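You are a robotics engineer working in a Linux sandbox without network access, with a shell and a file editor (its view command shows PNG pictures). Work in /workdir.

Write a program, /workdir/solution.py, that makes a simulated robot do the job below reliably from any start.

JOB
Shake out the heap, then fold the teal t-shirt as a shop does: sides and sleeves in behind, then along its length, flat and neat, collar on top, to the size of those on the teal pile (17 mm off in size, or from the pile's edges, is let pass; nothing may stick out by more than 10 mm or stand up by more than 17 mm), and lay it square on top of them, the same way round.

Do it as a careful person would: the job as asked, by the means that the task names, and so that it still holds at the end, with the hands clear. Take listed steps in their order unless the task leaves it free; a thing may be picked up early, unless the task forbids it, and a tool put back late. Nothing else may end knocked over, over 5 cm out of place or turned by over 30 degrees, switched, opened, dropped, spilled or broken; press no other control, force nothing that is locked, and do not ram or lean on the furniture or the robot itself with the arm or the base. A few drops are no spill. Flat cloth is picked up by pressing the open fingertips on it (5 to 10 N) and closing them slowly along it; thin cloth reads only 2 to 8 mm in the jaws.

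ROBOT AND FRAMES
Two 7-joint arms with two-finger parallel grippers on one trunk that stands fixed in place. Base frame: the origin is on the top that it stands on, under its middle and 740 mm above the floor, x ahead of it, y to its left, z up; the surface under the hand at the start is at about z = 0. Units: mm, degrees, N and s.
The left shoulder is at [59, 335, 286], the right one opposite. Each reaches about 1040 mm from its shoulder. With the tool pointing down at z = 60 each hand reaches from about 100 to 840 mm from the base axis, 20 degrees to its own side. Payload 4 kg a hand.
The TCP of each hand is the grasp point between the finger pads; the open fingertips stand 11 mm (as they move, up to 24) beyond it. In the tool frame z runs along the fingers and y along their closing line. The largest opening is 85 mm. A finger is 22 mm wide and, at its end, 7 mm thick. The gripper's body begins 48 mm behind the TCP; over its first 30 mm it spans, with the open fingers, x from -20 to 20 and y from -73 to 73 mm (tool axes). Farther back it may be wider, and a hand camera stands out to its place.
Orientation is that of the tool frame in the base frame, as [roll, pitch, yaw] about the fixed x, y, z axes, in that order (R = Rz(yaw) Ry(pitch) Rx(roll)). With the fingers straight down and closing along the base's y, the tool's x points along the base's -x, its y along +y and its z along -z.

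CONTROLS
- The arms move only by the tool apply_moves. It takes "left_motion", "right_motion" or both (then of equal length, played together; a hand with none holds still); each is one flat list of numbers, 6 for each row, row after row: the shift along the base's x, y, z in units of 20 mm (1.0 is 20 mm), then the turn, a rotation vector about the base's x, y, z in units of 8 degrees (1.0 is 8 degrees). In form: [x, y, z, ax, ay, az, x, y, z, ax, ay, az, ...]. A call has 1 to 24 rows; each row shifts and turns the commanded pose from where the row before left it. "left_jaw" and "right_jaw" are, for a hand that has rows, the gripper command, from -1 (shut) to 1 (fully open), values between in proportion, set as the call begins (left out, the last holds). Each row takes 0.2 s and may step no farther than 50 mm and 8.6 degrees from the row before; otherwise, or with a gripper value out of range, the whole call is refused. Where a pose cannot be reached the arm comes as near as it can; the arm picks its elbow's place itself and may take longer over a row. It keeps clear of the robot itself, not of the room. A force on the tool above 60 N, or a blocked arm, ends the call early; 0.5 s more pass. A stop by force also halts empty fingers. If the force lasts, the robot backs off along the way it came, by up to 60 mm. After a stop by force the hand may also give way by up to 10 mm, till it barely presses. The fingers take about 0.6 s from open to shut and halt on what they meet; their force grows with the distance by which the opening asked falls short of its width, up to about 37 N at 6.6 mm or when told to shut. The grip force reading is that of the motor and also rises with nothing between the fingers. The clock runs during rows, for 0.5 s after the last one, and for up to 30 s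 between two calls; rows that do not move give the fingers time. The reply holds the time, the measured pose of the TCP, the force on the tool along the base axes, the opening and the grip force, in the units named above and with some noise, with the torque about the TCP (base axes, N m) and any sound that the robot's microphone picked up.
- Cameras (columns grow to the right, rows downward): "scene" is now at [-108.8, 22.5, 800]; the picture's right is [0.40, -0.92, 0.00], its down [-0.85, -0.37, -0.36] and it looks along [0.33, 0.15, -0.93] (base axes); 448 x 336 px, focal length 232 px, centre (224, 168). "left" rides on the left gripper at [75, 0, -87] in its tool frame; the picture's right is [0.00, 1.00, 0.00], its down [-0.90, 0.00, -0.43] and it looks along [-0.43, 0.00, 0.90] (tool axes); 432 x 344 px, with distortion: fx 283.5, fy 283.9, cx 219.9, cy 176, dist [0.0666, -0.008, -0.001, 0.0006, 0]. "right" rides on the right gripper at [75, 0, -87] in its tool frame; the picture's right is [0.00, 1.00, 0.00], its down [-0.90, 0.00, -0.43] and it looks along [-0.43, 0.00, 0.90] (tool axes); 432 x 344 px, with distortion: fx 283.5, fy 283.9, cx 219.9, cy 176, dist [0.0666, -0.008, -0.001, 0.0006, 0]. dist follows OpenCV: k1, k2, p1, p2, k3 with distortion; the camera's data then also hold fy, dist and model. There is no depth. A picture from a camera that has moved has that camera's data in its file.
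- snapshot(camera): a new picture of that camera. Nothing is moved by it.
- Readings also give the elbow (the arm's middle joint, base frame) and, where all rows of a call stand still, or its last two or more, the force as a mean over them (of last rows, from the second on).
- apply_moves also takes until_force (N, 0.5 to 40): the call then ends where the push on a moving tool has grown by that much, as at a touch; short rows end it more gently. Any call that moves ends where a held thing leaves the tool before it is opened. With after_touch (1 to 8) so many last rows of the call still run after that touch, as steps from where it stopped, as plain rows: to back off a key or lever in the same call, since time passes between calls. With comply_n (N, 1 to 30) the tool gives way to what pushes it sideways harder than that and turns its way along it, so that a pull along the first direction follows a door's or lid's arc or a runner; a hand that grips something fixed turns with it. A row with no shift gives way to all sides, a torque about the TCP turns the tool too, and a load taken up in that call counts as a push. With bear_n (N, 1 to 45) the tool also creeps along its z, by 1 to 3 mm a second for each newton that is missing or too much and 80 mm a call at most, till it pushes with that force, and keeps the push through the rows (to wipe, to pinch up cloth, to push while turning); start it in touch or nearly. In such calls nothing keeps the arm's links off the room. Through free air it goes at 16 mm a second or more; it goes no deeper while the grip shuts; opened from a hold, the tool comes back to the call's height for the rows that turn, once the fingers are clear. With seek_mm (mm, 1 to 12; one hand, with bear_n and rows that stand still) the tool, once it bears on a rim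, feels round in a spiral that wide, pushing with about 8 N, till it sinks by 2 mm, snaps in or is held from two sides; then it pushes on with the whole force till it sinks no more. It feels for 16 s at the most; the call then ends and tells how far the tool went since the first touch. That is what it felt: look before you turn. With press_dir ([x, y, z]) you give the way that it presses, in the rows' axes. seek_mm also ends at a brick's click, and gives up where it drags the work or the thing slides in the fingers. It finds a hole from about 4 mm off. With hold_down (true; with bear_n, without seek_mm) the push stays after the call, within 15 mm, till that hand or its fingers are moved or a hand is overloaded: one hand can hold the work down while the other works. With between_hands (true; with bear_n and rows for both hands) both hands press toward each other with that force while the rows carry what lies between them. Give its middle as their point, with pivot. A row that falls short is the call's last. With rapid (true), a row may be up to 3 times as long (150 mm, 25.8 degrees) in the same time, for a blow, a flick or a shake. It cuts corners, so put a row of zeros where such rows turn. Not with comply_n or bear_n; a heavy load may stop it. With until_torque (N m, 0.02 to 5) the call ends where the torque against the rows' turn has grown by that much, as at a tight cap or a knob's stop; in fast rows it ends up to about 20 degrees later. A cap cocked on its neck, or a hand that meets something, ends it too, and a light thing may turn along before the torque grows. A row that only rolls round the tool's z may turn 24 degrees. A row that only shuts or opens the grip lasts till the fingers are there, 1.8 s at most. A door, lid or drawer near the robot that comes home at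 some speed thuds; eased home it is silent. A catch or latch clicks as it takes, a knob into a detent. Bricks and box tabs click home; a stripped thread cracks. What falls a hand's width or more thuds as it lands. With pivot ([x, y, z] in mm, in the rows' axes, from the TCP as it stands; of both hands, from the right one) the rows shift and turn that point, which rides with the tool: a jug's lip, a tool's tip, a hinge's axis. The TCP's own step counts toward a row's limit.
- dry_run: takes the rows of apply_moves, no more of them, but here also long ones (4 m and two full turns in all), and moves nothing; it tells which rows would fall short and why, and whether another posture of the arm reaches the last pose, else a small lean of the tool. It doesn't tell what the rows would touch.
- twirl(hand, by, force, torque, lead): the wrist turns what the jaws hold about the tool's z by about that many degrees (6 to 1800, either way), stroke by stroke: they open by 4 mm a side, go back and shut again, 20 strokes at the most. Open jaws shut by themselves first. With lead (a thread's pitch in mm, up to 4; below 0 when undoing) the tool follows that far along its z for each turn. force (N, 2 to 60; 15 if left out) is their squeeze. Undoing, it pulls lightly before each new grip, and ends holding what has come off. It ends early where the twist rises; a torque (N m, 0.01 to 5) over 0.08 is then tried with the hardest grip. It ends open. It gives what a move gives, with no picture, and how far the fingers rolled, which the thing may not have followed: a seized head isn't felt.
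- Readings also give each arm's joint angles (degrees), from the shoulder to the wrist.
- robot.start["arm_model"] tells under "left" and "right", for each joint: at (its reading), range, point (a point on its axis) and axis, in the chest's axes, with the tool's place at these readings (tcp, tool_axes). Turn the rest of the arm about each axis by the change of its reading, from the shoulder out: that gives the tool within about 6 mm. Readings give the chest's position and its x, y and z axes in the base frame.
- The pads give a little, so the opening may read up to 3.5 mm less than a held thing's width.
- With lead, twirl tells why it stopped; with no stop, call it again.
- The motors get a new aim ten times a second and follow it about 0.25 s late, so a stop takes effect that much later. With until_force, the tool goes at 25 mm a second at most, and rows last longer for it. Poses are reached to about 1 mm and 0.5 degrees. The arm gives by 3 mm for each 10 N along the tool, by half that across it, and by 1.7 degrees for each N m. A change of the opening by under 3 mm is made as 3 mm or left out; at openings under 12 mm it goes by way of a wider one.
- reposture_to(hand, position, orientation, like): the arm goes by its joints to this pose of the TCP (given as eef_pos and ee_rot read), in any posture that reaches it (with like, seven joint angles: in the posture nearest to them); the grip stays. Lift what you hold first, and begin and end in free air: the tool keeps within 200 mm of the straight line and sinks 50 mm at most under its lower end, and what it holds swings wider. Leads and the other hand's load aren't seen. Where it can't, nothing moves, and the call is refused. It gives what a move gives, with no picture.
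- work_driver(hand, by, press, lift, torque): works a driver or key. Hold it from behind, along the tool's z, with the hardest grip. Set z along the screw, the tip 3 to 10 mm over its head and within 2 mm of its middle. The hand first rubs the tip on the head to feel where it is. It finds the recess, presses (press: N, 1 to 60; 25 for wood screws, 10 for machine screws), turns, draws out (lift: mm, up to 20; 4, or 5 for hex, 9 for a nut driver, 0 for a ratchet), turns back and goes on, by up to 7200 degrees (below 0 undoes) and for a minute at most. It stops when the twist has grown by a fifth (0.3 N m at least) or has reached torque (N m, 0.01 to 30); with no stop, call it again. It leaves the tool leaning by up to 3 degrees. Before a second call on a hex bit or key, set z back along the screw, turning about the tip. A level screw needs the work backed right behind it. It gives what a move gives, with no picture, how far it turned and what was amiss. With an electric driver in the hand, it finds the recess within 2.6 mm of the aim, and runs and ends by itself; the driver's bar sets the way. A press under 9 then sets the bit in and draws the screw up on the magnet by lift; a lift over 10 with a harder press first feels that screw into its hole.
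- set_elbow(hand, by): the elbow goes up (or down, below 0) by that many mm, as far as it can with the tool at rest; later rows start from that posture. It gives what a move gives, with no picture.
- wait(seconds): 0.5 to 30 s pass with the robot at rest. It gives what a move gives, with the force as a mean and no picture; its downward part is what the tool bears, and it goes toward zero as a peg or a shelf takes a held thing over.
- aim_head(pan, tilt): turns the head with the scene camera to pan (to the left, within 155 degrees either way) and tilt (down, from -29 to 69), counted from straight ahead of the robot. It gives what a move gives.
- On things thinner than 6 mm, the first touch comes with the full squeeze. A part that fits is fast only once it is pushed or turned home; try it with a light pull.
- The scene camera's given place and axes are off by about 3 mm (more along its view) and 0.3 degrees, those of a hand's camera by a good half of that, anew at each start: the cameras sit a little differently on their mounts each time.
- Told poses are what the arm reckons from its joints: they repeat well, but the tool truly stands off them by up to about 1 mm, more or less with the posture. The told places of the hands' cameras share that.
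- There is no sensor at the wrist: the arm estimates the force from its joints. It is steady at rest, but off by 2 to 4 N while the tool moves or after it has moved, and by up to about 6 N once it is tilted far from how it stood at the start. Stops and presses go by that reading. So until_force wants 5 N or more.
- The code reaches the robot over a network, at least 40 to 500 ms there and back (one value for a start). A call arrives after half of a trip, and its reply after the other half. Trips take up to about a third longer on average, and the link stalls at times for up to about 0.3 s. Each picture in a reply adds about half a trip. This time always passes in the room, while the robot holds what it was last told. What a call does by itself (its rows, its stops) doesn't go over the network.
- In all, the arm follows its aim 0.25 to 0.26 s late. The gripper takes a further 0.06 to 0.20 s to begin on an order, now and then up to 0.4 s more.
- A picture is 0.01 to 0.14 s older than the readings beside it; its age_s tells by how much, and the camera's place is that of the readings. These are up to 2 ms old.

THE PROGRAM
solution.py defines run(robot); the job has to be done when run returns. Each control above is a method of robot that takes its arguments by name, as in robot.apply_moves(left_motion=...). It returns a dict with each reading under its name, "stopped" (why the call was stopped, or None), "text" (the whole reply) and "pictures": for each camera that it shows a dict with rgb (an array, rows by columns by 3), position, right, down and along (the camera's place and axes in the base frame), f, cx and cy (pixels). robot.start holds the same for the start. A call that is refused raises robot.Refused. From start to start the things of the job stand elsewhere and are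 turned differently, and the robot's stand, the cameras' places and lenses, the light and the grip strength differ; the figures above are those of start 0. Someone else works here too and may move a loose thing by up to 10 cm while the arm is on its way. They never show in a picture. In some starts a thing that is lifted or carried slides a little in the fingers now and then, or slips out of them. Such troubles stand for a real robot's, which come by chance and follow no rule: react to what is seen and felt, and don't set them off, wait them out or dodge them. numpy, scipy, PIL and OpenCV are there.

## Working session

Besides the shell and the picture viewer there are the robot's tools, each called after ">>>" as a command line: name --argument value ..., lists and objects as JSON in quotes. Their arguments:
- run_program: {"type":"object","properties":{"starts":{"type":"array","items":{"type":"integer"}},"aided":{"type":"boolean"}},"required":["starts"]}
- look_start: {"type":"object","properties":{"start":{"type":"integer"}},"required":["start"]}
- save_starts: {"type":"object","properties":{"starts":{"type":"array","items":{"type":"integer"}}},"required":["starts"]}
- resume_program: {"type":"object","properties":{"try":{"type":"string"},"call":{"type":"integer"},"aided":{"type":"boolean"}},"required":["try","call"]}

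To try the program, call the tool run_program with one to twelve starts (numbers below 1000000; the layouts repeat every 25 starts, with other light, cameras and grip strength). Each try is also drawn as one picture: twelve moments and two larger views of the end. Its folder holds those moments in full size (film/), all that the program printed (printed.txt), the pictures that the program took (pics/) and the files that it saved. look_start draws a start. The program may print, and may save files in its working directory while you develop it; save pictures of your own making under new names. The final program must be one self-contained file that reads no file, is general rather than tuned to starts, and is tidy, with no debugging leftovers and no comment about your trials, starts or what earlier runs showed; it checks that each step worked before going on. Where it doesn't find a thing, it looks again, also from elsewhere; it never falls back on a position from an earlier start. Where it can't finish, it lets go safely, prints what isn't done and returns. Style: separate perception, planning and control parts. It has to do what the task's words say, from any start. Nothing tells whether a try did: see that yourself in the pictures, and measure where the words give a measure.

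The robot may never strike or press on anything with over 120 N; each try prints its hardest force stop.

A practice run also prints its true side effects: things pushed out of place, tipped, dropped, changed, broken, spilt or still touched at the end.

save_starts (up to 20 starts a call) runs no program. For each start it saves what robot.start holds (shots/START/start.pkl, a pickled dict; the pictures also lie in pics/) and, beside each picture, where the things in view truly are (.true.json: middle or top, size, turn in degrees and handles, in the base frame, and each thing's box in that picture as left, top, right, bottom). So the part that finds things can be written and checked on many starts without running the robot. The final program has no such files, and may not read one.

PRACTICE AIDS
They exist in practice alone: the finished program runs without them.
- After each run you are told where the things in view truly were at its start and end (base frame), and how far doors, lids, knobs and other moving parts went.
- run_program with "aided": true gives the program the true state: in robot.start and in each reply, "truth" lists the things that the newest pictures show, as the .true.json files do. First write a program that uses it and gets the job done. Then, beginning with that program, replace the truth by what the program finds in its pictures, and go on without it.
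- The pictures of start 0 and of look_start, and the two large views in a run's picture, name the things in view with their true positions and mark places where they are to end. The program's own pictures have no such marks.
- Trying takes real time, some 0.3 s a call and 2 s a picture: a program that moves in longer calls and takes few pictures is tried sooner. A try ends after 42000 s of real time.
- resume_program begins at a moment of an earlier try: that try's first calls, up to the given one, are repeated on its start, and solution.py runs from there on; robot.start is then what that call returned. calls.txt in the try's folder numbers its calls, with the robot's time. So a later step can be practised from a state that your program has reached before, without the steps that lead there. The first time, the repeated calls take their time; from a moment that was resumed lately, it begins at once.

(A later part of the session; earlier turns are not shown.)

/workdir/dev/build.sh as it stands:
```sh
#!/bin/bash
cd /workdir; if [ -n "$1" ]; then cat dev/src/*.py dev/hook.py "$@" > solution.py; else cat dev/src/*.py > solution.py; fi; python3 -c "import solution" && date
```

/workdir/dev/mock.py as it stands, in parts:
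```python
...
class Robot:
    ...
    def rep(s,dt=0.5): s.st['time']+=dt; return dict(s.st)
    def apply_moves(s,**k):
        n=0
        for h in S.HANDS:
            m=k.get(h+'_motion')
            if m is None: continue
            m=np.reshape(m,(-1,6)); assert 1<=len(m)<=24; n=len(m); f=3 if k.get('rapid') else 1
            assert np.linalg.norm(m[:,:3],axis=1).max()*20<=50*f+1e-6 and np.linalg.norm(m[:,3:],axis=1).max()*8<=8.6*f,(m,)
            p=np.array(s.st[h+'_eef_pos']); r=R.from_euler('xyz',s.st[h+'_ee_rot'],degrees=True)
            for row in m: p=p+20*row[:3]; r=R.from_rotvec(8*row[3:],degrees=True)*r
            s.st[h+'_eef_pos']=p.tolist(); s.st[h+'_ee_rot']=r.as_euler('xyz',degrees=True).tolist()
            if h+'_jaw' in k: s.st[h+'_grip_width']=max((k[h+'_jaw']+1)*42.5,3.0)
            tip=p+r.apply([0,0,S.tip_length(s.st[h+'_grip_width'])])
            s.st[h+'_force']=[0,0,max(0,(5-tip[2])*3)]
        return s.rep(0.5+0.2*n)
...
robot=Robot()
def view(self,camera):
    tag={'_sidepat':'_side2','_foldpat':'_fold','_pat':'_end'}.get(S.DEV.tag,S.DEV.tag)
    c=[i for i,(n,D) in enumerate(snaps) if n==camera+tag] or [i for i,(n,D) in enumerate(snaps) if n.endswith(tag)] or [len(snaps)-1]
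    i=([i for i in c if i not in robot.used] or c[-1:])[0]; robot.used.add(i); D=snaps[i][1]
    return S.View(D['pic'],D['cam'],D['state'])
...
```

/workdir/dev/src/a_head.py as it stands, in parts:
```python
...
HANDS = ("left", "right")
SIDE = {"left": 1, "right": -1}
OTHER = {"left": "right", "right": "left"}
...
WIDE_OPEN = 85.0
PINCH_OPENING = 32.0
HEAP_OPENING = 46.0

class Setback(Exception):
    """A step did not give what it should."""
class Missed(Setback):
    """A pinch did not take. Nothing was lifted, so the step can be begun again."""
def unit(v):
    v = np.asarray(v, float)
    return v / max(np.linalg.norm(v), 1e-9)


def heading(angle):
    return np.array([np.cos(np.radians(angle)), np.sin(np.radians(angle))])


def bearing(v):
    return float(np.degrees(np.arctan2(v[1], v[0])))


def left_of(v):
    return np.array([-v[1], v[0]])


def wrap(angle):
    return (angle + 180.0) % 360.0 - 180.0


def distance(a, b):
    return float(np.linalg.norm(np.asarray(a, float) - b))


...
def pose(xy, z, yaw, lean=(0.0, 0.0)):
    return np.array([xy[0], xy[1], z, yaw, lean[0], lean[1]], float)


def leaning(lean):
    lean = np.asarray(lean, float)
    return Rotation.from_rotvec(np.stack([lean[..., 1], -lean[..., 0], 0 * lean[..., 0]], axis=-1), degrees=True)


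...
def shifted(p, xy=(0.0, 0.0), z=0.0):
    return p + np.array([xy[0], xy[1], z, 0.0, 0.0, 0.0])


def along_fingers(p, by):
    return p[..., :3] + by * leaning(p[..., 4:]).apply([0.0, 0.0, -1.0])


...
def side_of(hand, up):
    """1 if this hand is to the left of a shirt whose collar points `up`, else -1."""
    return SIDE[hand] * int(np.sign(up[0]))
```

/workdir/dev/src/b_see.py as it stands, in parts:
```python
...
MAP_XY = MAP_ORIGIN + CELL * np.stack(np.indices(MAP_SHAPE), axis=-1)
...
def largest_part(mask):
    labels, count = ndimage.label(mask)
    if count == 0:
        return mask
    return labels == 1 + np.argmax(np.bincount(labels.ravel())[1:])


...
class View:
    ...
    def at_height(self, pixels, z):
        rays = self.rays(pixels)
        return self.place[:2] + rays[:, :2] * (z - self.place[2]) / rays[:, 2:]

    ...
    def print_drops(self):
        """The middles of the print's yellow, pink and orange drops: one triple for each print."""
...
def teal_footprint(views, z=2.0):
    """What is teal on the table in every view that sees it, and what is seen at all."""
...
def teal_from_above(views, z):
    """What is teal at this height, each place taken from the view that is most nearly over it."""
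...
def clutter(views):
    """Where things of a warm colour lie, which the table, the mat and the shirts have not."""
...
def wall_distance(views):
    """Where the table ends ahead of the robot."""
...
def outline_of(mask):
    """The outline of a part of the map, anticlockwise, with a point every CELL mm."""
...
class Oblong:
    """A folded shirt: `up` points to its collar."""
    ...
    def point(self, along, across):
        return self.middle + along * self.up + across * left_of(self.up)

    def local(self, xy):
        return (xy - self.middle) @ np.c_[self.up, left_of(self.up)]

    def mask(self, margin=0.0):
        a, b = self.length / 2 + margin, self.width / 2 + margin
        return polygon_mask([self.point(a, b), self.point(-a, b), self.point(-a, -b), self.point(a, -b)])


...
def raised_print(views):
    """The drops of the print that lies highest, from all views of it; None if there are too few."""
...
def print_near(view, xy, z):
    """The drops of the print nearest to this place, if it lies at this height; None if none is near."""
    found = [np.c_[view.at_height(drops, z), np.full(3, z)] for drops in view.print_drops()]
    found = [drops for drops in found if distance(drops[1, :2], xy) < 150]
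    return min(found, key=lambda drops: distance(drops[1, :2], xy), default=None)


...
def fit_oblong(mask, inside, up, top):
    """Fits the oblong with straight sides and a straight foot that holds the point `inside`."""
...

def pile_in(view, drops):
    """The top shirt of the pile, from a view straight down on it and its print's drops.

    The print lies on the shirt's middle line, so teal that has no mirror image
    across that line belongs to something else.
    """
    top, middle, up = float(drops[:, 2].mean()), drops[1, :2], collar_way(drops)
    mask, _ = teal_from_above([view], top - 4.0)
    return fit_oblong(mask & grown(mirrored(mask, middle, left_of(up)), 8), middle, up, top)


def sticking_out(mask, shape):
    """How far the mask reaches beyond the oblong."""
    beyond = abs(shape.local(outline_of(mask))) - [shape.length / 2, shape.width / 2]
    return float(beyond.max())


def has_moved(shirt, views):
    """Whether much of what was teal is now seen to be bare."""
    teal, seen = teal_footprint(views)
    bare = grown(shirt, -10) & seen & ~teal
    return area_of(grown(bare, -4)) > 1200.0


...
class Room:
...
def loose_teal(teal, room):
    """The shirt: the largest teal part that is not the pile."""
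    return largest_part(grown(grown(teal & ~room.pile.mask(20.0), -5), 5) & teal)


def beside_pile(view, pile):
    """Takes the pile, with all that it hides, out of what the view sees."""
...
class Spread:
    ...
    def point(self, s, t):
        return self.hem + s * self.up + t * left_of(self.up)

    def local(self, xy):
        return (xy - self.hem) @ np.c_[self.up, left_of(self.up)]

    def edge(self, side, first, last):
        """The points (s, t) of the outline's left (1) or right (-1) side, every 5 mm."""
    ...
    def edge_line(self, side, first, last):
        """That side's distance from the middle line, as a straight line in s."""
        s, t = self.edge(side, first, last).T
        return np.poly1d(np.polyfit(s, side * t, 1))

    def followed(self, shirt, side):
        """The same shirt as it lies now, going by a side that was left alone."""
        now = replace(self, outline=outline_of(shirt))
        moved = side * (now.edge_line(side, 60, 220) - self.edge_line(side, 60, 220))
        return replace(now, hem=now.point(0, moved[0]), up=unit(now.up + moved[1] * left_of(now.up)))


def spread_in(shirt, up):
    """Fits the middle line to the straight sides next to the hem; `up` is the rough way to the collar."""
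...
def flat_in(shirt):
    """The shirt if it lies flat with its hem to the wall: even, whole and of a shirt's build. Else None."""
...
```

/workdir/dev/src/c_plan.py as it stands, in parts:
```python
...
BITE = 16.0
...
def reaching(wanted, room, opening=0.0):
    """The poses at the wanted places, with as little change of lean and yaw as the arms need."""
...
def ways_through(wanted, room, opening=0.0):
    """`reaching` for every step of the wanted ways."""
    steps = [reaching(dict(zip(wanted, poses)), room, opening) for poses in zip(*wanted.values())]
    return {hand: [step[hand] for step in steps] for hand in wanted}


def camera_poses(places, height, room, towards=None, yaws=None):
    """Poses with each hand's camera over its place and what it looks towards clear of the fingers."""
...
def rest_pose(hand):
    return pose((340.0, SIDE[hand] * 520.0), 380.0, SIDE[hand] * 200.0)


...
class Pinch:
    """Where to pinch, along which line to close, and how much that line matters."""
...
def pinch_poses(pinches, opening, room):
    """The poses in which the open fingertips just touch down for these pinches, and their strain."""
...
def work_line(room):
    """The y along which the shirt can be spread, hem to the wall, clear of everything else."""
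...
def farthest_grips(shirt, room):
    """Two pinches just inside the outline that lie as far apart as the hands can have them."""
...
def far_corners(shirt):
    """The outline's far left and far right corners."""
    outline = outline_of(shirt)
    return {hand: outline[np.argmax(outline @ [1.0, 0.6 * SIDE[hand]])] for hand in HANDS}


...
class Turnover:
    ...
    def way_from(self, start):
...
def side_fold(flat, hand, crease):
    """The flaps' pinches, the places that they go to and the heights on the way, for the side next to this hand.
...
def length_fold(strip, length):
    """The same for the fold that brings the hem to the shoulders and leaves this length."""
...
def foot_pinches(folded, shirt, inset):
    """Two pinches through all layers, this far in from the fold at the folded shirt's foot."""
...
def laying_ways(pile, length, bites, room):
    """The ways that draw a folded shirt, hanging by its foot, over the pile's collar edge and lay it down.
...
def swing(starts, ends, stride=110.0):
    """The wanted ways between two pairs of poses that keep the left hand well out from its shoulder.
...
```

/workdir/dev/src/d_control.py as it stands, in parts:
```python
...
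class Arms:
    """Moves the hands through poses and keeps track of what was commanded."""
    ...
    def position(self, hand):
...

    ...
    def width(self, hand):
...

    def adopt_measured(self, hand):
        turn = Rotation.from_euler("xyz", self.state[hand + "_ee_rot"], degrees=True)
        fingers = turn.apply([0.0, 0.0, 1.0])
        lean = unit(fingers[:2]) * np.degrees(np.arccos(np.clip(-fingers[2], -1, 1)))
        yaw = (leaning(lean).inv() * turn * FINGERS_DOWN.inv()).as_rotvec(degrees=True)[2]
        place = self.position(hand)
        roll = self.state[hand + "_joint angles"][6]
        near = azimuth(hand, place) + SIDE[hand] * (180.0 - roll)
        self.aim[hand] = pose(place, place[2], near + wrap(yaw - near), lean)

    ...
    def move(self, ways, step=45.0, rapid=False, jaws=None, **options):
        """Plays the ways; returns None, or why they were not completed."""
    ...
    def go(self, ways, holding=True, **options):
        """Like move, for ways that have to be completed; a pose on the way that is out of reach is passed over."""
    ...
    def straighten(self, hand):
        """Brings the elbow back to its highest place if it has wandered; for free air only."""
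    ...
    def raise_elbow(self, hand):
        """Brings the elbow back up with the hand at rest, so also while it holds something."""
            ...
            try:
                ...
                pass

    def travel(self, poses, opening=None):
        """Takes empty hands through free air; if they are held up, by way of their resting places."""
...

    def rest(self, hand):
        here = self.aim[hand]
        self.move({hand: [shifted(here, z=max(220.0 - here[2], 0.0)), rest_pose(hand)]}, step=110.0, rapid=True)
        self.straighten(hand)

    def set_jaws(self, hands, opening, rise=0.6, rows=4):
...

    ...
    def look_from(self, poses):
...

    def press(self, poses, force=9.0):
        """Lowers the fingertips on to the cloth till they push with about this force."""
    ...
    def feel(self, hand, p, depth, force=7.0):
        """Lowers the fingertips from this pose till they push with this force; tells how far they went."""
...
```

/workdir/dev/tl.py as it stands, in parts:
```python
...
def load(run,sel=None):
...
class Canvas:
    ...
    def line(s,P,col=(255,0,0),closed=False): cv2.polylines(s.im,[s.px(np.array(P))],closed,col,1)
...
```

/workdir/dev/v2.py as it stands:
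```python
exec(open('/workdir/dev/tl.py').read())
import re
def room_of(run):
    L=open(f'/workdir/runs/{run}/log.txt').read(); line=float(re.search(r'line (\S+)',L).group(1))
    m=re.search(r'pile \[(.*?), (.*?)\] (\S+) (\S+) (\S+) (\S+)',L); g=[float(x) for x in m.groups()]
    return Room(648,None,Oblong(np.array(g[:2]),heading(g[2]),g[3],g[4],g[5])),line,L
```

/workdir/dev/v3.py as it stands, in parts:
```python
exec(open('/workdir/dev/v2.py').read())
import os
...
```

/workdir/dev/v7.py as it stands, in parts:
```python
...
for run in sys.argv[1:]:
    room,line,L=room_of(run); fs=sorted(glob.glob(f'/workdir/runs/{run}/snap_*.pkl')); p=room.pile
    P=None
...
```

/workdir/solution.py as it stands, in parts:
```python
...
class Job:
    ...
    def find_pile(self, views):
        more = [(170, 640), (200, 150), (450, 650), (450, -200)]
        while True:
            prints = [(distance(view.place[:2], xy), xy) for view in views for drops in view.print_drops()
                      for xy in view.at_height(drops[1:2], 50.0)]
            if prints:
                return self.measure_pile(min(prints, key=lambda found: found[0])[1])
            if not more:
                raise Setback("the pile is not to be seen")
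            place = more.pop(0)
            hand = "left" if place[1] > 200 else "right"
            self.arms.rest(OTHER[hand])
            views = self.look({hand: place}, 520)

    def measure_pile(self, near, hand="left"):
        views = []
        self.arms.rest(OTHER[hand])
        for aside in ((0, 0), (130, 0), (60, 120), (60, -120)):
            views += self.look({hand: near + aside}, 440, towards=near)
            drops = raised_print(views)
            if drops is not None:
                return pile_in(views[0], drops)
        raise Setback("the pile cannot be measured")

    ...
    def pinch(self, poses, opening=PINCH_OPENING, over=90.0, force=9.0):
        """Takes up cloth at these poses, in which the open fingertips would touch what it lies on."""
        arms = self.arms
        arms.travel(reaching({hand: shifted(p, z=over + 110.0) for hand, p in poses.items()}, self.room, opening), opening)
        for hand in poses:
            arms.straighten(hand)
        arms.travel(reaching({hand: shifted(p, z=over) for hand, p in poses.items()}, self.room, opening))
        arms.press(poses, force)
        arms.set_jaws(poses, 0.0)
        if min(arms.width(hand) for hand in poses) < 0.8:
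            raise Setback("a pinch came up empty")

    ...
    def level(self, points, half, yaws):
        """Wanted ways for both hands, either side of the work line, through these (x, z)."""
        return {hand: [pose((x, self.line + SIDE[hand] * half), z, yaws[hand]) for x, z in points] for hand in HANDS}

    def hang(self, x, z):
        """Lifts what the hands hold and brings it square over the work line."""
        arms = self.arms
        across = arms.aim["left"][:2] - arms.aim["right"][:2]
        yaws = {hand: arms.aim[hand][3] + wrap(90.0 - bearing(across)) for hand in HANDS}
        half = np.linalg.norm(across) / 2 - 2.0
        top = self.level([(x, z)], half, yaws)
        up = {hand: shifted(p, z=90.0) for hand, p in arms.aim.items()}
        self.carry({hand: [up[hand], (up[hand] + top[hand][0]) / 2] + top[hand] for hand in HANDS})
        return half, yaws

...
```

```bash
cd /workdir; cat > dev/src/e_job.py <<'E'


class Job:
    """The steps of the job, each followed by a look at what it has done."""

    def __init__(self, robot):
        self.arms = Arms(robot)
        self.room = None
        self.line = 0.0
        self.shirt = None
        self.misses = 0
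        self.slack = 1.0
        self.undone = "the shirt is not shaken out, folded or on the pile"

    def do(self):
        self.find_heap(self.survey())
        for tries_left in reversed(range(3)):
            self.slack = 1.0 if tries_left else 1.6
            try:
                self.undone = "the shirt is not spread, folded or on the pile"
                flat = self.spread()
                self.undone = "the shirt is not folded or on the pile"
                up = self.fold(flat)
                self.undone = "the folded shirt is not on the pile"
                self.stack(up)
                break
            except Setback as trouble:
                if not tries_left:
                    raise
                print(f"Beginning again: {trouble}.")
                self.let_go()
                self.find_heap(self.look_round())
        self.undone = "the shirt does not lie square on the pile"
        self.finish()

    def check(self, off, allowed, what):
        if abs(off) > allowed * self.slack:
            raise Setback(f"{what} by {abs(off):.0f} mm")

    def insist(self, step, *arguments):
        """Does a step that begins with a pinch; after a new look if the pinch has missed."""
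        self.misses = 0
        while True:
            try:
                return step(*arguments)
            except Missed:
                self.misses += 1
                if self.misses > 2:
                    raise
                self.look_at_work()

    # Looking

    def look(self, places, height, **options):
        for hand in HANDS:
            if hand not in places:
                self.arms.rest(hand)
        return self.arms.look_from(camera_poses(places, height, self.room, **options))

    def look_round(self):
        for hand in HANDS:
            self.arms.straighten(hand)
        return [view for left, right in (((380, 250), (380, -280)), ((300, 560), (330, 20)))
                for view in self.look({"left": left, "right": right}, 560)]

    def survey(self):
        views = self.look_round()
        self.room = Room(wall_distance(views) or 640.0, clutter(views), self.find_pile(views))
        self.line = work_line(self.room)
        return views

    def find_pile(self, views):
        for place in ((170, 640), (200, 150), (450, 650), (450, -200), None):
            prints = [(distance(view.place[:2], xy), xy) for view in views for drops in view.print_drops()
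                      for xy in view.at_height(drops[1:2], 50.0)]
            if prints:
                return self.measure_pile(min(prints, key=lambda found: found[0])[1], views)
            if place:
                views = self.look({"left" if place[1] > 200 else "right": place}, 520)
        raise Setback("the pile is not to be seen")

    def measure_pile(self, near, earlier):
        over = self.look({"left": near}, 440, towards=near)
        views = over + earlier
        for aside in ((130, 0), (60, 120), (60, -120)):
            views += self.look({"left": near + aside}, 440, towards=near)
            drops = raised_print(views)
            if drops is not None:
                return pile_in(over[0], drops)
        raise Setback("the pile cannot be measured")

    def look_at_pile(self):
        """Measures the pile's place anew, in case it has been moved."""
        pile = self.room.pile
        for aside in ((0, 0), (0, 0), (90, 0)):
            view, = self.look({"left": pile.middle + aside}, 440, towards=pile.middle)
            drops = print_near(view, pile.middle, pile.top)
            if drops is not None:
                pile = self.room.pile = pile_in(view, drops)
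                if distance(view.place[:2], pile.middle) < 45.0:
                    return pile
        raise Setback("the pile is no longer to be seen")

    def find_heap(self, views):
        def footprint(views):
            return loose_teal(teal_footprint([beside_pile(view, self.room.pile) for view in views])[0], self.room)

        middle = MAP_XY[footprint(views)].mean(axis=0)
        hand = "right" if middle[0] < 330 or middle[1] < 0 else "left"
        self.shirt = footprint([view for aside in ((100, -70), (110, 90), (-30, 80), (-30, -100))
                                for view in self.look({hand: middle + aside}, 440, towards=middle)])

    def look_at_work(self, z=4.0):
        views = self.look({hand: (360.0, self.line + SIDE[hand] * 110) for hand in HANDS}, 500,
                          yaws={hand: SIDE[hand] * 90.0 for hand in HANDS})
        teal, _ = teal_from_above([beside_pile(view, self.room.pile) for view in views], z)
        self.shirt = loose_teal(teal, self.room)
        return views

    # Taking and letting go

    def pinch(self, poses, opening, over=90.0, least=0.8):
        """Takes up cloth at these poses, in which the open fingertips would touch what it lies on."""
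        arms, room = self.arms, self.room
        arms.travel(reaching({hand: shifted(p, z=over + 110.0) for hand, p in poses.items()}, room, opening), opening)
        for hand in poses:
            arms.straighten(hand)
        if not self.misses and has_moved(self.shirt, [arms.view(hand) for hand in poses]):
            raise Missed("the shirt has been moved")
        arms.travel(reaching({hand: shifted(p, z=over) for hand, p in poses.items()}, room, opening))
        empty = poses
        for _ in range(2):
            arms.press(empty)
            arms.set_jaws(empty, 0.0)
            empty = {hand: p for hand, p in empty.items() if arms.width(hand) < least}
            if not empty:
                return
            arms.set_jaws(empty, opening + 10.0, rows=2)
        self.release(poses, opening)
        raise Missed("a pinch came up empty")

    def carry(self, wanted, **options):
        self.arms.go(ways_through(wanted, self.room), **options)
        self.arms.check_hold(wanted)

    def release(self, hands, opening, away=((0.0, 0.0, 45.0), (0.0, 0.0, 150.0))):
        arms = self.arms
        arms.set_jaws(hands, opening, rows=2)
        arms.move(ways_through({hand: [shifted(arms.aim[hand], step[:2], step[2]) for step in away] for hand in hands},
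                               self.room, opening))

    def let_go(self):
        """Puts down on the work line whatever the hands hold, and takes them away."""
        arms = self.arms
        holding = [hand for hand in HANDS if arms.holds(hand)]
        for hand in HANDS:
            if hand not in holding:
                arms.rest(hand)
        if holding:
            middle = np.mean([arms.aim[hand][:3] for hand in holding], axis=0)
            if middle[2] > 90.0:
                steps = [(*middle[:2], 400.0), (470.0, self.line, 400.0), (400.0, self.line, 250.0), (270.0, self.line, 70.0)]
                arms.move(ways_through({hand: [arms.aim[hand] + np.r_[step - middle, 0, 0, 0] for step in steps]
                                        for hand in holding}, self.room))
            self.release(holding, HEAP_OPENING)
        for hand in holding:
            arms.rest(hand)

    def pat(self, hand, spots, closing, z, yaw=None, opening=50.0, depth=0.0):
        """Presses the open fingertips down to this height at each spot; with a depth, to where they first feel the cloth."""
        arms, poses = self.arms, []
        for spot in spots:
            poses.append(pinch_poses({hand: Pinch(spot, closing, 0.5, z=z, yaw=yaw)}, opening, self.room)[0][hand])
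            yaw = poses[-1][3]
        arms.rest(OTHER[hand])
        arms.travel(reaching({hand: shifted(poses[0], z=155.0)}, self.room, opening), opening)
        arms.straighten(hand)
        lower = arms.feel(hand, poses[0], depth) if depth else 0.0
        way = [shifted(p, z=dz - lower) for p in poses for dz in (55.0, 14.0, 0.0, 0.0, 45.0)]
        arms.go({hand: way + [shifted(way[-1], z=60.0)]}, holding=False, step=48.0)

    # Shaking out

    def spread(self):
        """Shakes the shirt out till it lies flat on its front, with its hem to the wall."""
        self.insist(self.open_heap)
        for _ in range(6):
            views = self.look_at_work()
            flat = flat_in(self.shirt)
            if flat and not any(view.print_drops() for view in views):
                return flat
            corners = far_corners(self.shirt)
            self.insist(self.spread_by_hem if 255.0 < distance(*corners.values()) < 335.0 else self.open_heap)
        raise Setback("the shirt does not come to lie flat")

    def level(self, points, half, yaws):
        """Wanted ways for both hands, either side of the work line, through these (x, z)."""
        return {hand: [pose((x, self.line + SIDE[hand] * half), z, yaws[hand]) for x, z in points] for hand in HANDS}

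    def hang(self, x, z):
        """Lifts what the hands hold and brings it square over the work line."""
        arms = self.arms
        across = arms.aim["left"][:2] - arms.aim["right"][:2]
        yaws = {hand: arms.aim[hand][3] + wrap(90.0 - bearing(across)) for hand in HANDS}
        half = np.linalg.norm(across) / 2 - 2.0
        top = self.level([(x, z)], half, yaws)
        up = {hand: shifted(p, z=90.0) for hand, p in arms.aim.items()}
        self.carry({hand: [up[hand], (up[hand] + top[hand][0]) / 2] + top[hand] for hand in HANDS})
        return half, yaws

    def draw_taut(self, x, z, yaws):
        arms = self.arms
        arms.move(ways_through(self.level([(x, z)], 240.0, yaws), self.room), step=20.0, until_force=6.0)
        arms.check_hold(HANDS)
        return distance(arms.position("left"), arms.position("right")) / 2 - 6.0

    def shake(self, x, z, half, yaws):
        top = ways_through(self.level([(x, z + 50.0)], half, yaws), self.room)
        self.arms.go({hand: [shifted(top[hand][0], z=dz) for dz in (0, -110, -110, 0, 0, -110, -110, -50)]
                      for hand in HANDS}, step=140.0, rapid=True)

    def open_heap(self):
        """Shakes the shirt by two far ends and draws it out over the table."""
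        self.pinch(farthest_grips(self.shirt, self.room), HEAP_OPENING, over=140.0)
        _, yaws = self.hang(380, 440)
        half = self.draw_taut(380, 440, yaws)
        self.shake(380, 440, half, yaws)
        far = self.room.wall - 118.0
        self.carry(self.level([(far, 400), (far - 10, 330), (far - 140, 220), (far - 270, 100)], half - 15, yaws), step=40)
        self.release(HANDS, HEAP_OPENING)

    def spread_by_hem(self):
        """Shakes the shirt by the corners of its hem and draws it out flat."""
        corners = far_corners(self.shirt)
        across = unit(corners["left"] - corners["right"])
        out = -left_of(across)
        pinches = {hand: Pinch(corners[hand] - 13 * out - 16 * SIDE[hand] * across, out, yaw=SIDE[hand] * 270.0) for hand in HANDS}
        self.pinch(pinch_poses(pinches, 28.0, self.room)[0], 28.0)
        half, yaws = self.hang(330, 530)
        self.shake(330, 530, half, yaws)
        far = self.room.wall - 92.0
        self.carry(self.level([(250, 495), (175, 462), (160, 425), (250, 335), (400, 180), (far - 30, 55), (far, 32)], half, yaws), step=40)
        self.release(HANDS, 36.0)

    # Folding

    def fold(self, flat):
        """Folds both sides in and then the hem up; tells which way the collar points."""
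        pile = self.room.pile
        wanted = np.poly1d([7.0 / 300.0, pile.width / 2 - 8.5])
        first = side_of("left", flat.up)

        self.insist(self.fold_side, flat, "left", wanted)
        self.look_at_work(5.0)
        flat = flat.followed(self.shirt, -first)
        over = flat.edge_line(first, 30.0, flat.length - 70.0) - wanted
        self.check(over(flat.length / 2), 26.0, "the first side's crease is off")

        self.insist(self.fold_side, flat, "right", lambda s: wanted(s) - np.clip(over(s), -7.0, 7.0))
        self.look_at_work(8.0)
        strip = spread_in(self.shirt, flat.up)
        self.check(2 * strip.half - pile.width, 22.0, "the width is off")
        for hand in HANDS:
            spots = [(42, 62), (140, 66), (240, 70), (335, 66), (310, 30)]
            self.pat(hand, [strip.point(s, side_of(hand, strip.up) * t) for s, t in spots], strip.up, 9.0, SIDE[hand] * 270.0)

        self.look_at_work(8.0)
        self.insist(lambda: self.turn_over(length_fold(spread_in(self.shirt, strip.up), pile.length), 30.0))
        self.look_at_work(12.0)
        folded = folded_in(self.shirt, strip.up)
        self.check(folded.length - pile.length, 24.0, "the length is off")
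        self.check(sticking_out(self.shirt, folded), 20.0, "a part sticks out")
        self.pat("right", [folded.point(*spot) for spot in ((55, -45), (55, 45), (15, 45), (15, -45))], left_of(folded.up), 15.0, -180.0)
        return folded.up

    def fold_side(self, flat, hand, crease):
        if self.misses:
            flat = spread_in(self.shirt, flat.up) if hand == "left" else flat.followed(self.shirt, side_of(hand, flat.up))
        self.turn_over(side_fold(flat, hand, crease), 32.0)

    def turn_over(self, parts, opening):
        self.pinch(pinch_poses({hand: part.pinch for hand, part in parts.items()}, opening, self.room)[0], opening)
        self.carry({hand: part.way_from(self.arms.aim[hand]) for hand, part in parts.items()}, step=35)
        back = leaning(parts["left"].lean).apply([0.0, 0.0, 45.0])
        self.release(parts, 26.0, [back, back + [0.0, 0.0, 110.0]])

    # Stacking

    def stack(self, up):
        self.look_at_pile()
        self.look_at_work(12.0)
        self.insist(self.lay_on_pile, up)

    def lay_on_pile(self, up):
        """Takes the folded shirt, which lies on its front, by its foot and turns it over on to the pile."""
        arms, room, folded = self.arms, self.room, folded_in(self.shirt, up)
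        grips, _ = pinch_poses(foot_pinches(folded, self.shirt, 12.0 + 4.0 * self.misses), 50.0, room)
        bites = {hand: folded.local(along_fingers(p, BITE)[:2]) * [1, -1] + [16.0, 0.0] for hand, p in grips.items()}
        laying = laying_ways(room.pile, folded.length, bites, room)
        lifting = {hand: [shifted(p, along * folded.up, z) for along, z in ((20, 55), (60, 120), (130, 200), (130, 295))]
                   for hand, p in grips.items()}
        lifting = ways_through(lifting, room)
        across = ways_through(swing({hand: lifting[hand][-1] for hand in HANDS}, {hand: laying[hand][0] for hand in HANDS}), room)

        self.pinch(grips, 50.0, least=3.5)
        arms.go(lifting, step=40)
        for poses in zip(*[across[hand] + laying[hand][:1] for hand in HANDS]):
            arms.go(dict(zip(HANDS, poses)), step=40)
            arms.raise_elbow("left")
        arms.check_hold(HANDS)
        arms.go({hand: way[1:] for hand, way in laying.items()}, step=25)
        arms.check_hold(HANDS)
        self.release(HANDS, 34.0, [np.r_[ahead * room.pile.up, z] for ahead, z in ((-8, 40), (20, 100), (60, 170))])
        arms.move({hand: laying[hand][:1] + across[hand][::-1] for hand in HANDS}, step=80.0, rapid=True)

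    def finish(self):
        """Pats the shirt on the pile flat and looks how it lies."""
        pile = self.room.pile
        spots = [(15, 45), (55, 45), (55, -45), (15, -45), (-35, -45), (-85, -45), (-85, 45), (-35, 45)]
        self.pat("left", [pile.point(*spot) for spot in spots], left_of(pile.up), pile.top + 40.0, opening=44.0, depth=30.0)
        views = [view for aside in ((0, 0), (110, -70), (110, 70), (200, 0))
                 for view in self.look({"left": pile.middle + aside}, 400, towards=pile.middle)]
        self.arms.rest("left")
        drops = raised_print(views)
        if drops is None or drops[:, 2].mean() < pile.top + 12.0:
            raise Setback("its print is not on top")
        laid = pile_in(views[0], drops)
        self.check(abs(pile.local(laid.middle)).max(), 15.0, "it is off the middle")


def run(robot):
    job = Job(robot)
    try:
        job.do()
    except (Setback, robot.Refused) as trouble:
        print(f"Not done: {job.undone} ({trouble}).")
        try:
            job.let_go()
        except (Setback, robot.Refused) as trouble:
            print(f"The hands could not be taken clear ({trouble}).")
    else:
        print("Done: the shirt lies folded on the pile.")
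E
python3 - <<'E'
def sub(path,old,new,count=1):
    s=open(path).read(); assert old in s,(path,old[:60]); open(path,'w').write(s.replace(old,new,count))
A,B,C,D='dev/src/a_head.py','dev/src/b_see.py','dev/src/c_plan.py','dev/src/d_control.py'
sub(B,'def pile_in(view','''def folded_in(shirt, up):
    return fit_oblong(shirt, MAP_XY[shirt].mean(axis=0), up, 20.0)


def pile_in(view''')
sub(D,'''    def adopt_measured''','''    def holds(self, hand):
        return self.jaws.get(hand) == 0.0 and self.width(hand) > 0.5

    def check_hold(self, hands):
        if not all(self.holds(hand) for hand in hands):
            raise Setback("the shirt has slipped out of a hand")

    def adopt_measured''')
sub(D,'''    def rest(self, hand):
        here = self.aim[hand]
''','''    def rest(self, hand):
        here = self.aim[hand]
        if distance(here[:3], rest_pose(hand)[:3]) < 5.0:
            return
''')
sub(A,'PINCH_OPENING = 32.0\n','')
E
cat > dev/hook.py <<'E'


# ---- development hooks ----
import os, sys, time, pickle, traceback
def which(): return int(os.getcwd().split('start')[-1].split('_')[0])
class DEV: n=0; shots=0; truth=[]; tee=None; log=None; pile=None; tag=''; after=''; count={}
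def log(*a):
    if DEV.log is None: DEV.log=open('log.txt','a',buffering=1)
    print(*[np.round(x,1).tolist() if isinstance(x,np.ndarray) else round(float(x),2) if isinstance(x,float) else x for x in a],file=DEV.log)
_call=Arms.call
def _logged(s,name,**k):
    t=time.time(); rep=_call(s,name,**k); DEV.n+=1; L=s.state
    if rep.get('truth'):
        DEV.truth=rep['truth']
        for q in DEV.truth:
            if q['name']=='teal t-shirt': DEV.tee=q
    if name=='snapshot':
        cam=k['camera']
        pickle.dump({'pic':rep['pictures'][cam],'cam':cam,'truth':rep.get('truth'),'state':{a:v for a,v in L.items() if a not in('pictures','text')}},open(f'snap_{DEV.shots:03d}_{cam}{DEV.tag}.pkl','wb'))
        q=DEV.tee if rep.get('truth') else None
        log(f'   [{DEV.n}] snap{DEV.shots}',cam,DEV.tag,*([] if not q else [np.array(q['own_corners']+[q['neck']]).astype(int).tolist(),'top',q['top_z'],'open',q['lies_open']])); DEV.shots+=1
    elif name=='dry_run':
        if 'short' in rep['text']: log(f'   [{DEV.n}] dry',rep['text'][:170])
    else:
        f=lambda h:f"{np.round(L[h+'_eef_pos']).astype(int).tolist()} F{np.round(L[h+'_force']).astype(int).tolist()} w{L[h+'_grip_width']} q{[int(L[h+'_joint angles'][i]) for i in (0,1,2,6)]}"
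        extra=[l[:200] for l in rep.get('text','').split('\n') if not l.startswith(('time','left_','right_','chest','head','left joints','right joints','pictures'))]
        log(f"[{DEV.n}] t={L['time']:.1f} r={time.time()-t:.0f} L{f('left')} | R{f('right')}",*([] if name=='apply_moves' else [name]),*(['  !',extra] if extra else []))
    return rep
Arms.call=_logged
def spy(owner,name,before=None,after=None):
    f=getattr(owner,name) if owner else globals()[name]
    def g(*a,**k):
        if before: before(*a,**k)
        try: r=f(*a,**k)
        except Setback as e: log('SETBACK in',name,':',str(e)); raise
        if after: after(r,*a,**k)
        return r
    setattr(owner,name,g) if owner else globals().__setitem__(name,g)
def tagged(t): return lambda *a,**k: setattr(DEV,'tag',t(*a) if callable(t) else t)
def then(t): return lambda *a,**k: setattr(DEV,'after',t(*a) if callable(t) else t)
obl=lambda p:(p.middle,round(bearing(p.up),1),float(p.width),float(p.length),float(p.top))
spy(Job,'survey',None,lambda r,j:log('pile',*obl(j.room.pile),'wall',j.room.wall,'line',j.line))
spy(Job,'find_heap',tagged('_heap'))
spy(Job,'look_at_work',tagged(lambda *a:DEV.after))
spy(Job,'look_at_pile',tagged('_pile'),lambda r,j:log('pile2',*obl(r)))
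spy(Job,'pinch',tagged('_hover'),lambda r,j,poses,*a,**k:log('pinched',*poses.values(),[j.arms.width(h) for h in poses]))
spy(Job,'open_heap',None,then('_lay1'))
spy(Job,'spread_by_hem',None,then('_lay2'))
spy(Job,'draw_taut',None,lambda r,*a:log('span',2*r))
spy(Job,'fold_side',None,then(lambda r,j,f,h,c:'_side1' if h=='left' else '_side2'))
spy(None,'length_fold',lambda s,l:log('strip',s.hem,bearing(s.up),s.length,s.half),then('_fold'))
spy(Job,'pat',None,lambda *a,**k:setattr(DEV,'after',{'_side2':'_sidepat','_fold':'_foldpat'}.get(DEV.after,DEV.after)))
spy(Job,'finish',tagged('_pat'))
spy(Job,'let_go',lambda j:log('LETGO'))
spy(Job,'check',lambda j,off,allowed,what:log('check',what,float(off)))
spy(None,'flat_in',None,lambda f,s:log('flat',*([f.hem,bearing(f.up),f.length,f.half] if f else ['no',distance(*far_corners(s).values())])))
spy(None,'folded_in',None,lambda o,*a:log('folded',*obl(o)))
spy(None,'pile_in',None,lambda o,*a:log('onpile',*obl(o)))
spy(None,'has_moved',None,lambda r,*a:r and log('MOVED'))
spy(None,'laying_ways',None,lambda r,p,l,b,room:log('laying',*b.values(),*[w[-1] for w in r.values()]))
spy(Arms,'feel',None,lambda r,*a:log('felt',float(r)))
_run=run
def run(robot):
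    try: (main if 'main' in globals() else _run)(robot)
    except Exception: log(traceback.format_exc()); print('failed',traceback.format_exc()[-100:])
E
echo > dev/e0.py
sed -i "s/tag={'_sidepat':'_side2','_foldpat':'_fold','_pat':'_end'}.get(S.DEV.tag,S.DEV.tag)/tag=S.DEV.tag\n    if not any(n.endswith(tag) for n,D in snaps): tag={'_sidepat':'_side2','_foldpat':'_fold','_pat':'_end','_pile':'','_hover':S.DEV.after or '_heap'}.get(tag,tag)\n    if S.DEV.tag=='_pile' and tag=='': D=snaps[4][1]; return S.View(D['pic'],D['cam'],D['state'])/; s/max((k\[h+'_jaw'\]+1)\*42.5,3.0)/max((k[h+'_jaw']+1)*42.5,5.0)/" dev/mock.py
dev/build.sh dev/e0.py; python3 dev/mock.py 014_start14; python3 dev/mock.py 014_start5
```

```text
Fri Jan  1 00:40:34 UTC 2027
Done: the shirt lies folded on the pile.
cpu 6 sim 195
onpile [227.6, 590.5] 31.8 177.5 218.0 54.11
pile [227.6, 590.5] 31.8 177.5 218.0 54.11 wall 648.0 line 125.0
pinched [230.1, 330.5, 23.6, 191.0, -17.7, -3.4] [264.4, 146.1, 21.3, -172.0, -0.0, -0.0] [5.0, 5.0]
span 468.0
flat no 290.06
pinched [447.2, 263.3, 23.3, 272.6, 0.0, -0.0] [458.7, 5.5, 23.3, -267.4, -0.0, 0.0] [5.0, 5.0]
flat [574.6, 126.8] 178.44 429.3 156.68
pinched [273.4, 309.0, 24.4, 178.4, -9.0, 0.2] [561.1, 266.4, 25.3, -171.6, 17.8, 2.6] [5.0, 5.0]
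check the first side's crease is off 10.66
pinched [555.0, -0.3, 23.0, 0.1, 0.0, 0.0] [255.7, -34.7, 23.0, -179.9, -0.0, -0.0] [5.0, 5.0]
check the width is off 8.05
strip [580.9, 126.5] 176.23 426.93 92.77
MOVED
SETBACK in pinch : the shirt has been moved
strip [384.4, 147.3] -178.69 229.83 94.98
pinched [369.0, 207.0, 23.2, 271.3, 0.0, -0.0] [371.7, 90.5, 24.2, -268.7, -0.1, 6.0] [5.0, 5.0]
folded [274.6, 145.0] 179.1 192.0 221.5 20.0
check the length is off 3.5
check a part sticks out 4.06
onpile [227.9, 590.5] 31.5 177.5 218.0 54.11
pile2 [227.9, 590.5] 31.5 177.5 218.0 54.11
folded [273.7, 145.3] 178.6 193.0 222.0 20.0
laying [-82.0, 72.5] [-80.0, -64.0] [120.1, 609.5, 106.1, 301.5, 0.0, 0.0] [193.2, 486.8, 106.1, -58.5, 0.0, 27.0]
pinched [373.4, 215.4, 20.6, 268.6, -0.0, -0.0] [368.0, 74.0, 23.0, -91.4, 0.4, 18.0] [5.0, 5.0]
felt 30.0
onpile [227.5, 586.9] 34.2 161.5 230.0 90.17
check it is off the middle 2.85

Done: the shirt lies folded on the pile.
cpu 5 sim 198
onpile [255.3, 321.9] 5.8 179.0 220.0 56.25
pile [255.3, 321.9] 5.8 179.0 220.0 56.25 wall 650.0 line -15.0
pinched [171.9, 141.9, 23.1, 167.2, -11.7, 2.7] [256.8, -28.7, 21.3, -156.4, -0.0, -0.0] [5.0, 5.0]
span 468.0
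flat no 294.19
pinched [439.5, 126.8, 23.3, 272.7, 0.0, -0.0] [451.9, -135.1, 23.3, -267.3, -0.0, 0.0] [5.0, 5.0]
flat [581.7, -10.5] 179.36 430.16 159.02
pinched [286.2, 183.4, 23.0, 179.4, -0.0, 0.0] [563.3, 130.7, 23.0, -0.6, 0.0, -0.0] [5.0, 5.0]
check the first side's crease is off 6.84
pinched [563.6, -140.6, 23.0, 0.7, 0.0, 0.0] [261.9, -179.4, 23.5, -179.3, -3.0, -0.0] [5.0, 5.0]
check the width is off -6.7
strip [589.8, -9.9] 178.66 428.4 87.02
MOVED
SETBACK in pinch : the shirt has been moved
strip [399.1, -9.6] 178.84 227.26 89.96
pinched [386.3, 48.6, 23.7, 268.8, -0.1, -3.0] [383.9, -67.4, 23.7, -271.2, 0.1, 3.0] [5.0, 5.0]
folded [287.4, -7.0] -179.9 181.0 225.0 20.0
check the length is off 5.0
check a part sticks out 4.61
onpile [255.4, 321.2] 5.9 179.0 219.5 56.25
pile2 [255.4, 321.2] 5.9 179.0 219.5 56.25
folded [287.4, -7.8] 179.1 182.0 224.0 20.0
laying [-83.0, 64.0] [-87.0, -58.7] [169.4, 383.5, 108.2, 275.9, -12.0, -27.0] [174.9, 253.0, 108.2, -84.1, 0.0, 3.0]
pinched [387.4, 55.6, 21.2, 269.1, -0.0, -3.0] [389.4, -73.8, 23.2, -90.9, 0.3, 21.0] [5.0, 5.0]
felt 30.0
onpile [250.0, 317.6] 10.0 186.0 222.0 87.12
check it is off the middle 5.78
```

```bash
cd /workdir; cat > /tmp/t4.py <<'E'
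exec(open('/workdir/dev/v2.py').read())
A=[];Bq=[]
for run in sorted(glob.glob('/workdir/runs/014_start*')):
    run=run.split('/')[-1]
    if run.endswith('t4'): continue
    fs=sorted(glob.glob(f'/workdir/runs/{run}/snap_*.pkl')); room,line,L=room_of(run)
    def shirt(tag,z):
        vs=load(run,[i for i,f in enumerate(fs) if f.endswith(tag+'.pkl')]); teal,_=teal_from_above([beside_pile(v,room.pile) for v in vs],z); return loose_teal(teal,room)
    flat=spread_in(shirt('lay2',3),(-1,0)); W=room.pile.width+3; half=np.poly1d([7/300,W/2-9])
    one=flat.followed(shirt('side1',5),1); line1=one.edge_line(-1,30,flat.length-70)
    S=np.array([30,100,200,300,350.]); at=lambda f,sd:np.array([np.median(sd*f.edge(sd,s-10,s+11)[:,1]) for s in S])
    c2=half(S)+np.clip(half(S)-line1(S),-7,7)
    two=replace(one,outline=outline_of(shirt('side2',8)))
    a=at(one,-1)-half(S); b=at(two,1)-c2; A.append(a); Bq.append(b)
    print(run,a.round(),b.round(),'drift',(at(two,-1)-at(one,-1)).round(),'W',(at(two,1)+at(two,-1)).round(),'cmdW %.0f'%W,re.search(r'tune (\S+ \S+)',L).group(1))
print(np.mean(A,0),np.std(A,0),np.mean(Bq,0),np.std(Bq,0))
E
python3 /tmp/t4.py
```

```text
014_start0 [13. 11. 10.  7.  7.] [12. 16. 19.  6.  2.] drift [-6. -8. -4. -0.  2.] W [180. 184. 194. 186. 188.] cmdW 185 True 40.0
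014_start1 [-0.  9. 10.  9. 13.] [11. 12.  9.  3.  3.] drift [-6. -8. -6. -2. -4.] W [164. 174. 178. 180. 184.] cmdW 181 True 57.0
014_start10 [13.  8. -0. -2. -1.] [24. 28. 23. 11.  3.] drift [-10. -10. -10.  -8.  -8.] W [186. 188. 184. 182. 180.] cmdW 182 False 40.0
014_start12 [23. 17. 12.  8.  7.] [10. 13. 14.  8.  3.] drift [-8. -8. -8. -5. -4.] W [186. 186. 186. 183. 183.] cmdW 184 True 57.0
014_start13 [ 4. 15.  9. -0. -4.] [24. 19. 14.  4.  2.] drift [-13. -14. -11.  -7.  -4.] W [173. 182. 180. 174. 176.] cmdW 182 True 40.0
014_start14 [ 2. 10. 12. 10.  7.] [20. 20. 13.  4.  2.] drift [-8. -9. -6. -6. -5.] W [172. 182. 184. 178. 177.] cmdW 181 False 57.0
014_start2 [7. 6. 4. 3. 4.] [14. 13.  7.  4.  3.] drift [-14. -10. -10. -10. -10.] W [170. 176. 174. 176. 180.] cmdW 186 False 40.0
014_start3 [ 9. 18. 16. 14. 20.] [15. 16. 15.  4.  2.] drift [-10. -12.  -8.  -4.  -6.] W [170. 182. 188. 184. 188.] cmdW 181 True 57.0
014_start5 [-1.  6.  7.  4.  8.] [15. 14.  9.  8.  8.] drift [-11. -12. -10.  -5.  -4.] W [165. 172. 174. 179. 185.] cmdW 182 False 57.0
014_start6 [11. 14. 13.  5.  4.] [15. 17. 17. 15. 12.] drift [-4. -6. -6. -6. -6.] W [181. 186. 190. 186. 186.] cmdW 182 True 40.0
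014_start7 [3. 7. 4. 3. 5.] [11. 17. 14.  7.  5.] drift [-9. -9. -6. -4. -4.] W [172. 186. 188. 187. 190.] cmdW 190 True 57.0
[ 7.5 11.1  8.8  5.5  6.4] [6.9 4.1 4.5 4.5 6. ] [15.5 16.7 13.9  6.8  4.1] [4.7 4.3 4.4 3.6 3.2]
```

```bash
cd /workdir; python3 - <<'E'
def sub(path,old,new,count=1):
    s=open(path).read(); assert old in s,(path,old[:60]); open(path,'w').write(s.replace(old,new,count))
A,B,C,D,E=['dev/src/'+n+'.py' for n in ('a_head','b_see','c_plan','d_control','e_job')]
sub(E,"wanted = np.poly1d([7.0 / 300.0, pile.width / 2 - 8.5])","wanted = np.poly1d([7.0 / 300.0, pile.width / 2 - 3.5])")
sub(E,'''flat, "left", wanted)''','''flat, "left", wanted - 8.0)''')
sub(E,"self.check(over(flat.length / 2), 26.0,","self.check(over(flat.length / 2), 22.0,")
sub(E,"lambda s: wanted(s) - np.clip(over(s), -7.0, 7.0))","lambda s: wanted(s) - 4.0 - np.clip(over(s), -7.0, 7.0))")
sub(E,'''        laid = pile_in(views[0], drops)
        self.check(abs(pile.local(laid.middle)).max(), 15.0, "it is off the middle")
''','''        self.check(overhang(views[0], pile), 19.0, "it hangs over")
''')
sub(B,'def has_moved','''def overhang(view, pile):
    """How far the shirt on the pile reaches beyond it."""
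    teal, _ = teal_from_above([view], pile.top + 20.0)
    return sticking_out(largest_part(teal & pile.mask(60.0)), pile)


def has_moved''')
E
cat > dev/e12.py <<'E'
def main(robot):
    job=Job(robot); arms=job.arms; job.survey(); room=job.room
    Arms.check_hold=lambda *a:None
    def pinch(self,poses,opening,**k):
        arms.travel(reaching({h:shifted(p,z=200.) for h,p in poses.items()},room,opening),opening)
        for h in poses: arms.straighten(h)
        arms.travel({h:shifted(p,z=105.) for h,p in poses.items()}); arms.set_jaws(HANDS,0.)
    Job.pinch=pinch
    _go=Arms.go
    def go(s,ways,**k):
        ways={h:np.atleast_2d(w).copy() for h,w in ways.items()}
        if DEV.tag=='_lay':
            for w in ways.values(): w[:,2]=np.where(np.linalg.norm(w[:,:2]-room.pile.middle,axis=1)>150,np.maximum(w[:,2],125),w[:,2])
        return _go(s,ways,**k)
    Arms.go=go
    job.look_at_pile(); job.look_at_work(); DEV.tag='_lay'
    job.shirt=Oblong(np.array([285.,job.line+10]),heading(180),184,222,20).mask()
    job.lay_on_pile(heading(180))
    log('LAID')
    try: job.finish()
    except Setback as e: log('end',str(e))
    print('done')
E
dev/build.sh dev/e12.py; python3 dev/mock.py 014_start13 | tail -8
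```

```text
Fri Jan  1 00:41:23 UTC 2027
  File "/workdir/solution.py", line 1397, in g
    try: r=f(*a,**k)
           ~^^^^^^^^
  File "/workdir/solution.py", line 1124, in look_at_pile
    raise Setback("the pile is no longer to be seen")
solution.Setback: the pile is no longer to be seen
```

```bash
cd /workdir; python3 - <<'E'
def sub(path,old,new,count=1):
    s=open(path).read(); assert old in s,(path,old[:60]); open(path,'w').write(s.replace(old,new,count))
A,B,C,D,E=['dev/src/'+n+'.py' for n in ('a_head','b_see','c_plan','d_control','e_job')]
sub(E,'''        pile = self.room.pile
        for aside in ((0, 0), (0, 0), (90, 0)):
            view, = self.look({"left": pile.middle + aside}, 440, towards=pile.middle)
            drops = print_near(view, pile.middle, pile.top)
            if drops is not None:
                pile = self.room.pile = pile_in(view, drops)
                if distance(view.place[:2], pile.middle) < 45.0:
                    return pile
''','''        for aside in ((0, 0), (0, 0), (90, 0), (60, 90)):
            before = self.room.pile
            view, = self.look({"left": before.middle + aside}, 440, towards=before.middle)
            drops = print_near(view, before.middle, before.top)
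            if drops is not None:
                self.room.pile = pile_in(view, drops)
                if distance(before.middle, self.room.pile.middle) < 25.0:
                    return
''')
sub('dev/hook.py',"lambda r,j:log('pile2',*obl(r))","lambda r,j:log('pile2',*obl(j.room.pile))")
E
dev/build.sh dev/e12.py; python3 dev/mock.py 014_start13 | tail -8
```

```text
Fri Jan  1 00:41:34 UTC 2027
pile2 [123.1, 548.9] 19.4 181.0 223.0 54.86
folded [285.5, 84.0] 180.0 188.0 225.0 20.0
laying [-84.0, 70.0] [-84.0, -61.7] [20.6, 587.1, 106.9, 289.4, 0.0, 0.0] [70.7, 457.3, 106.9, -70.6, -24.0, 21.0]
LAID
felt 30.0
SETBACK in finish : its print is not on top
end its print is not on top
```

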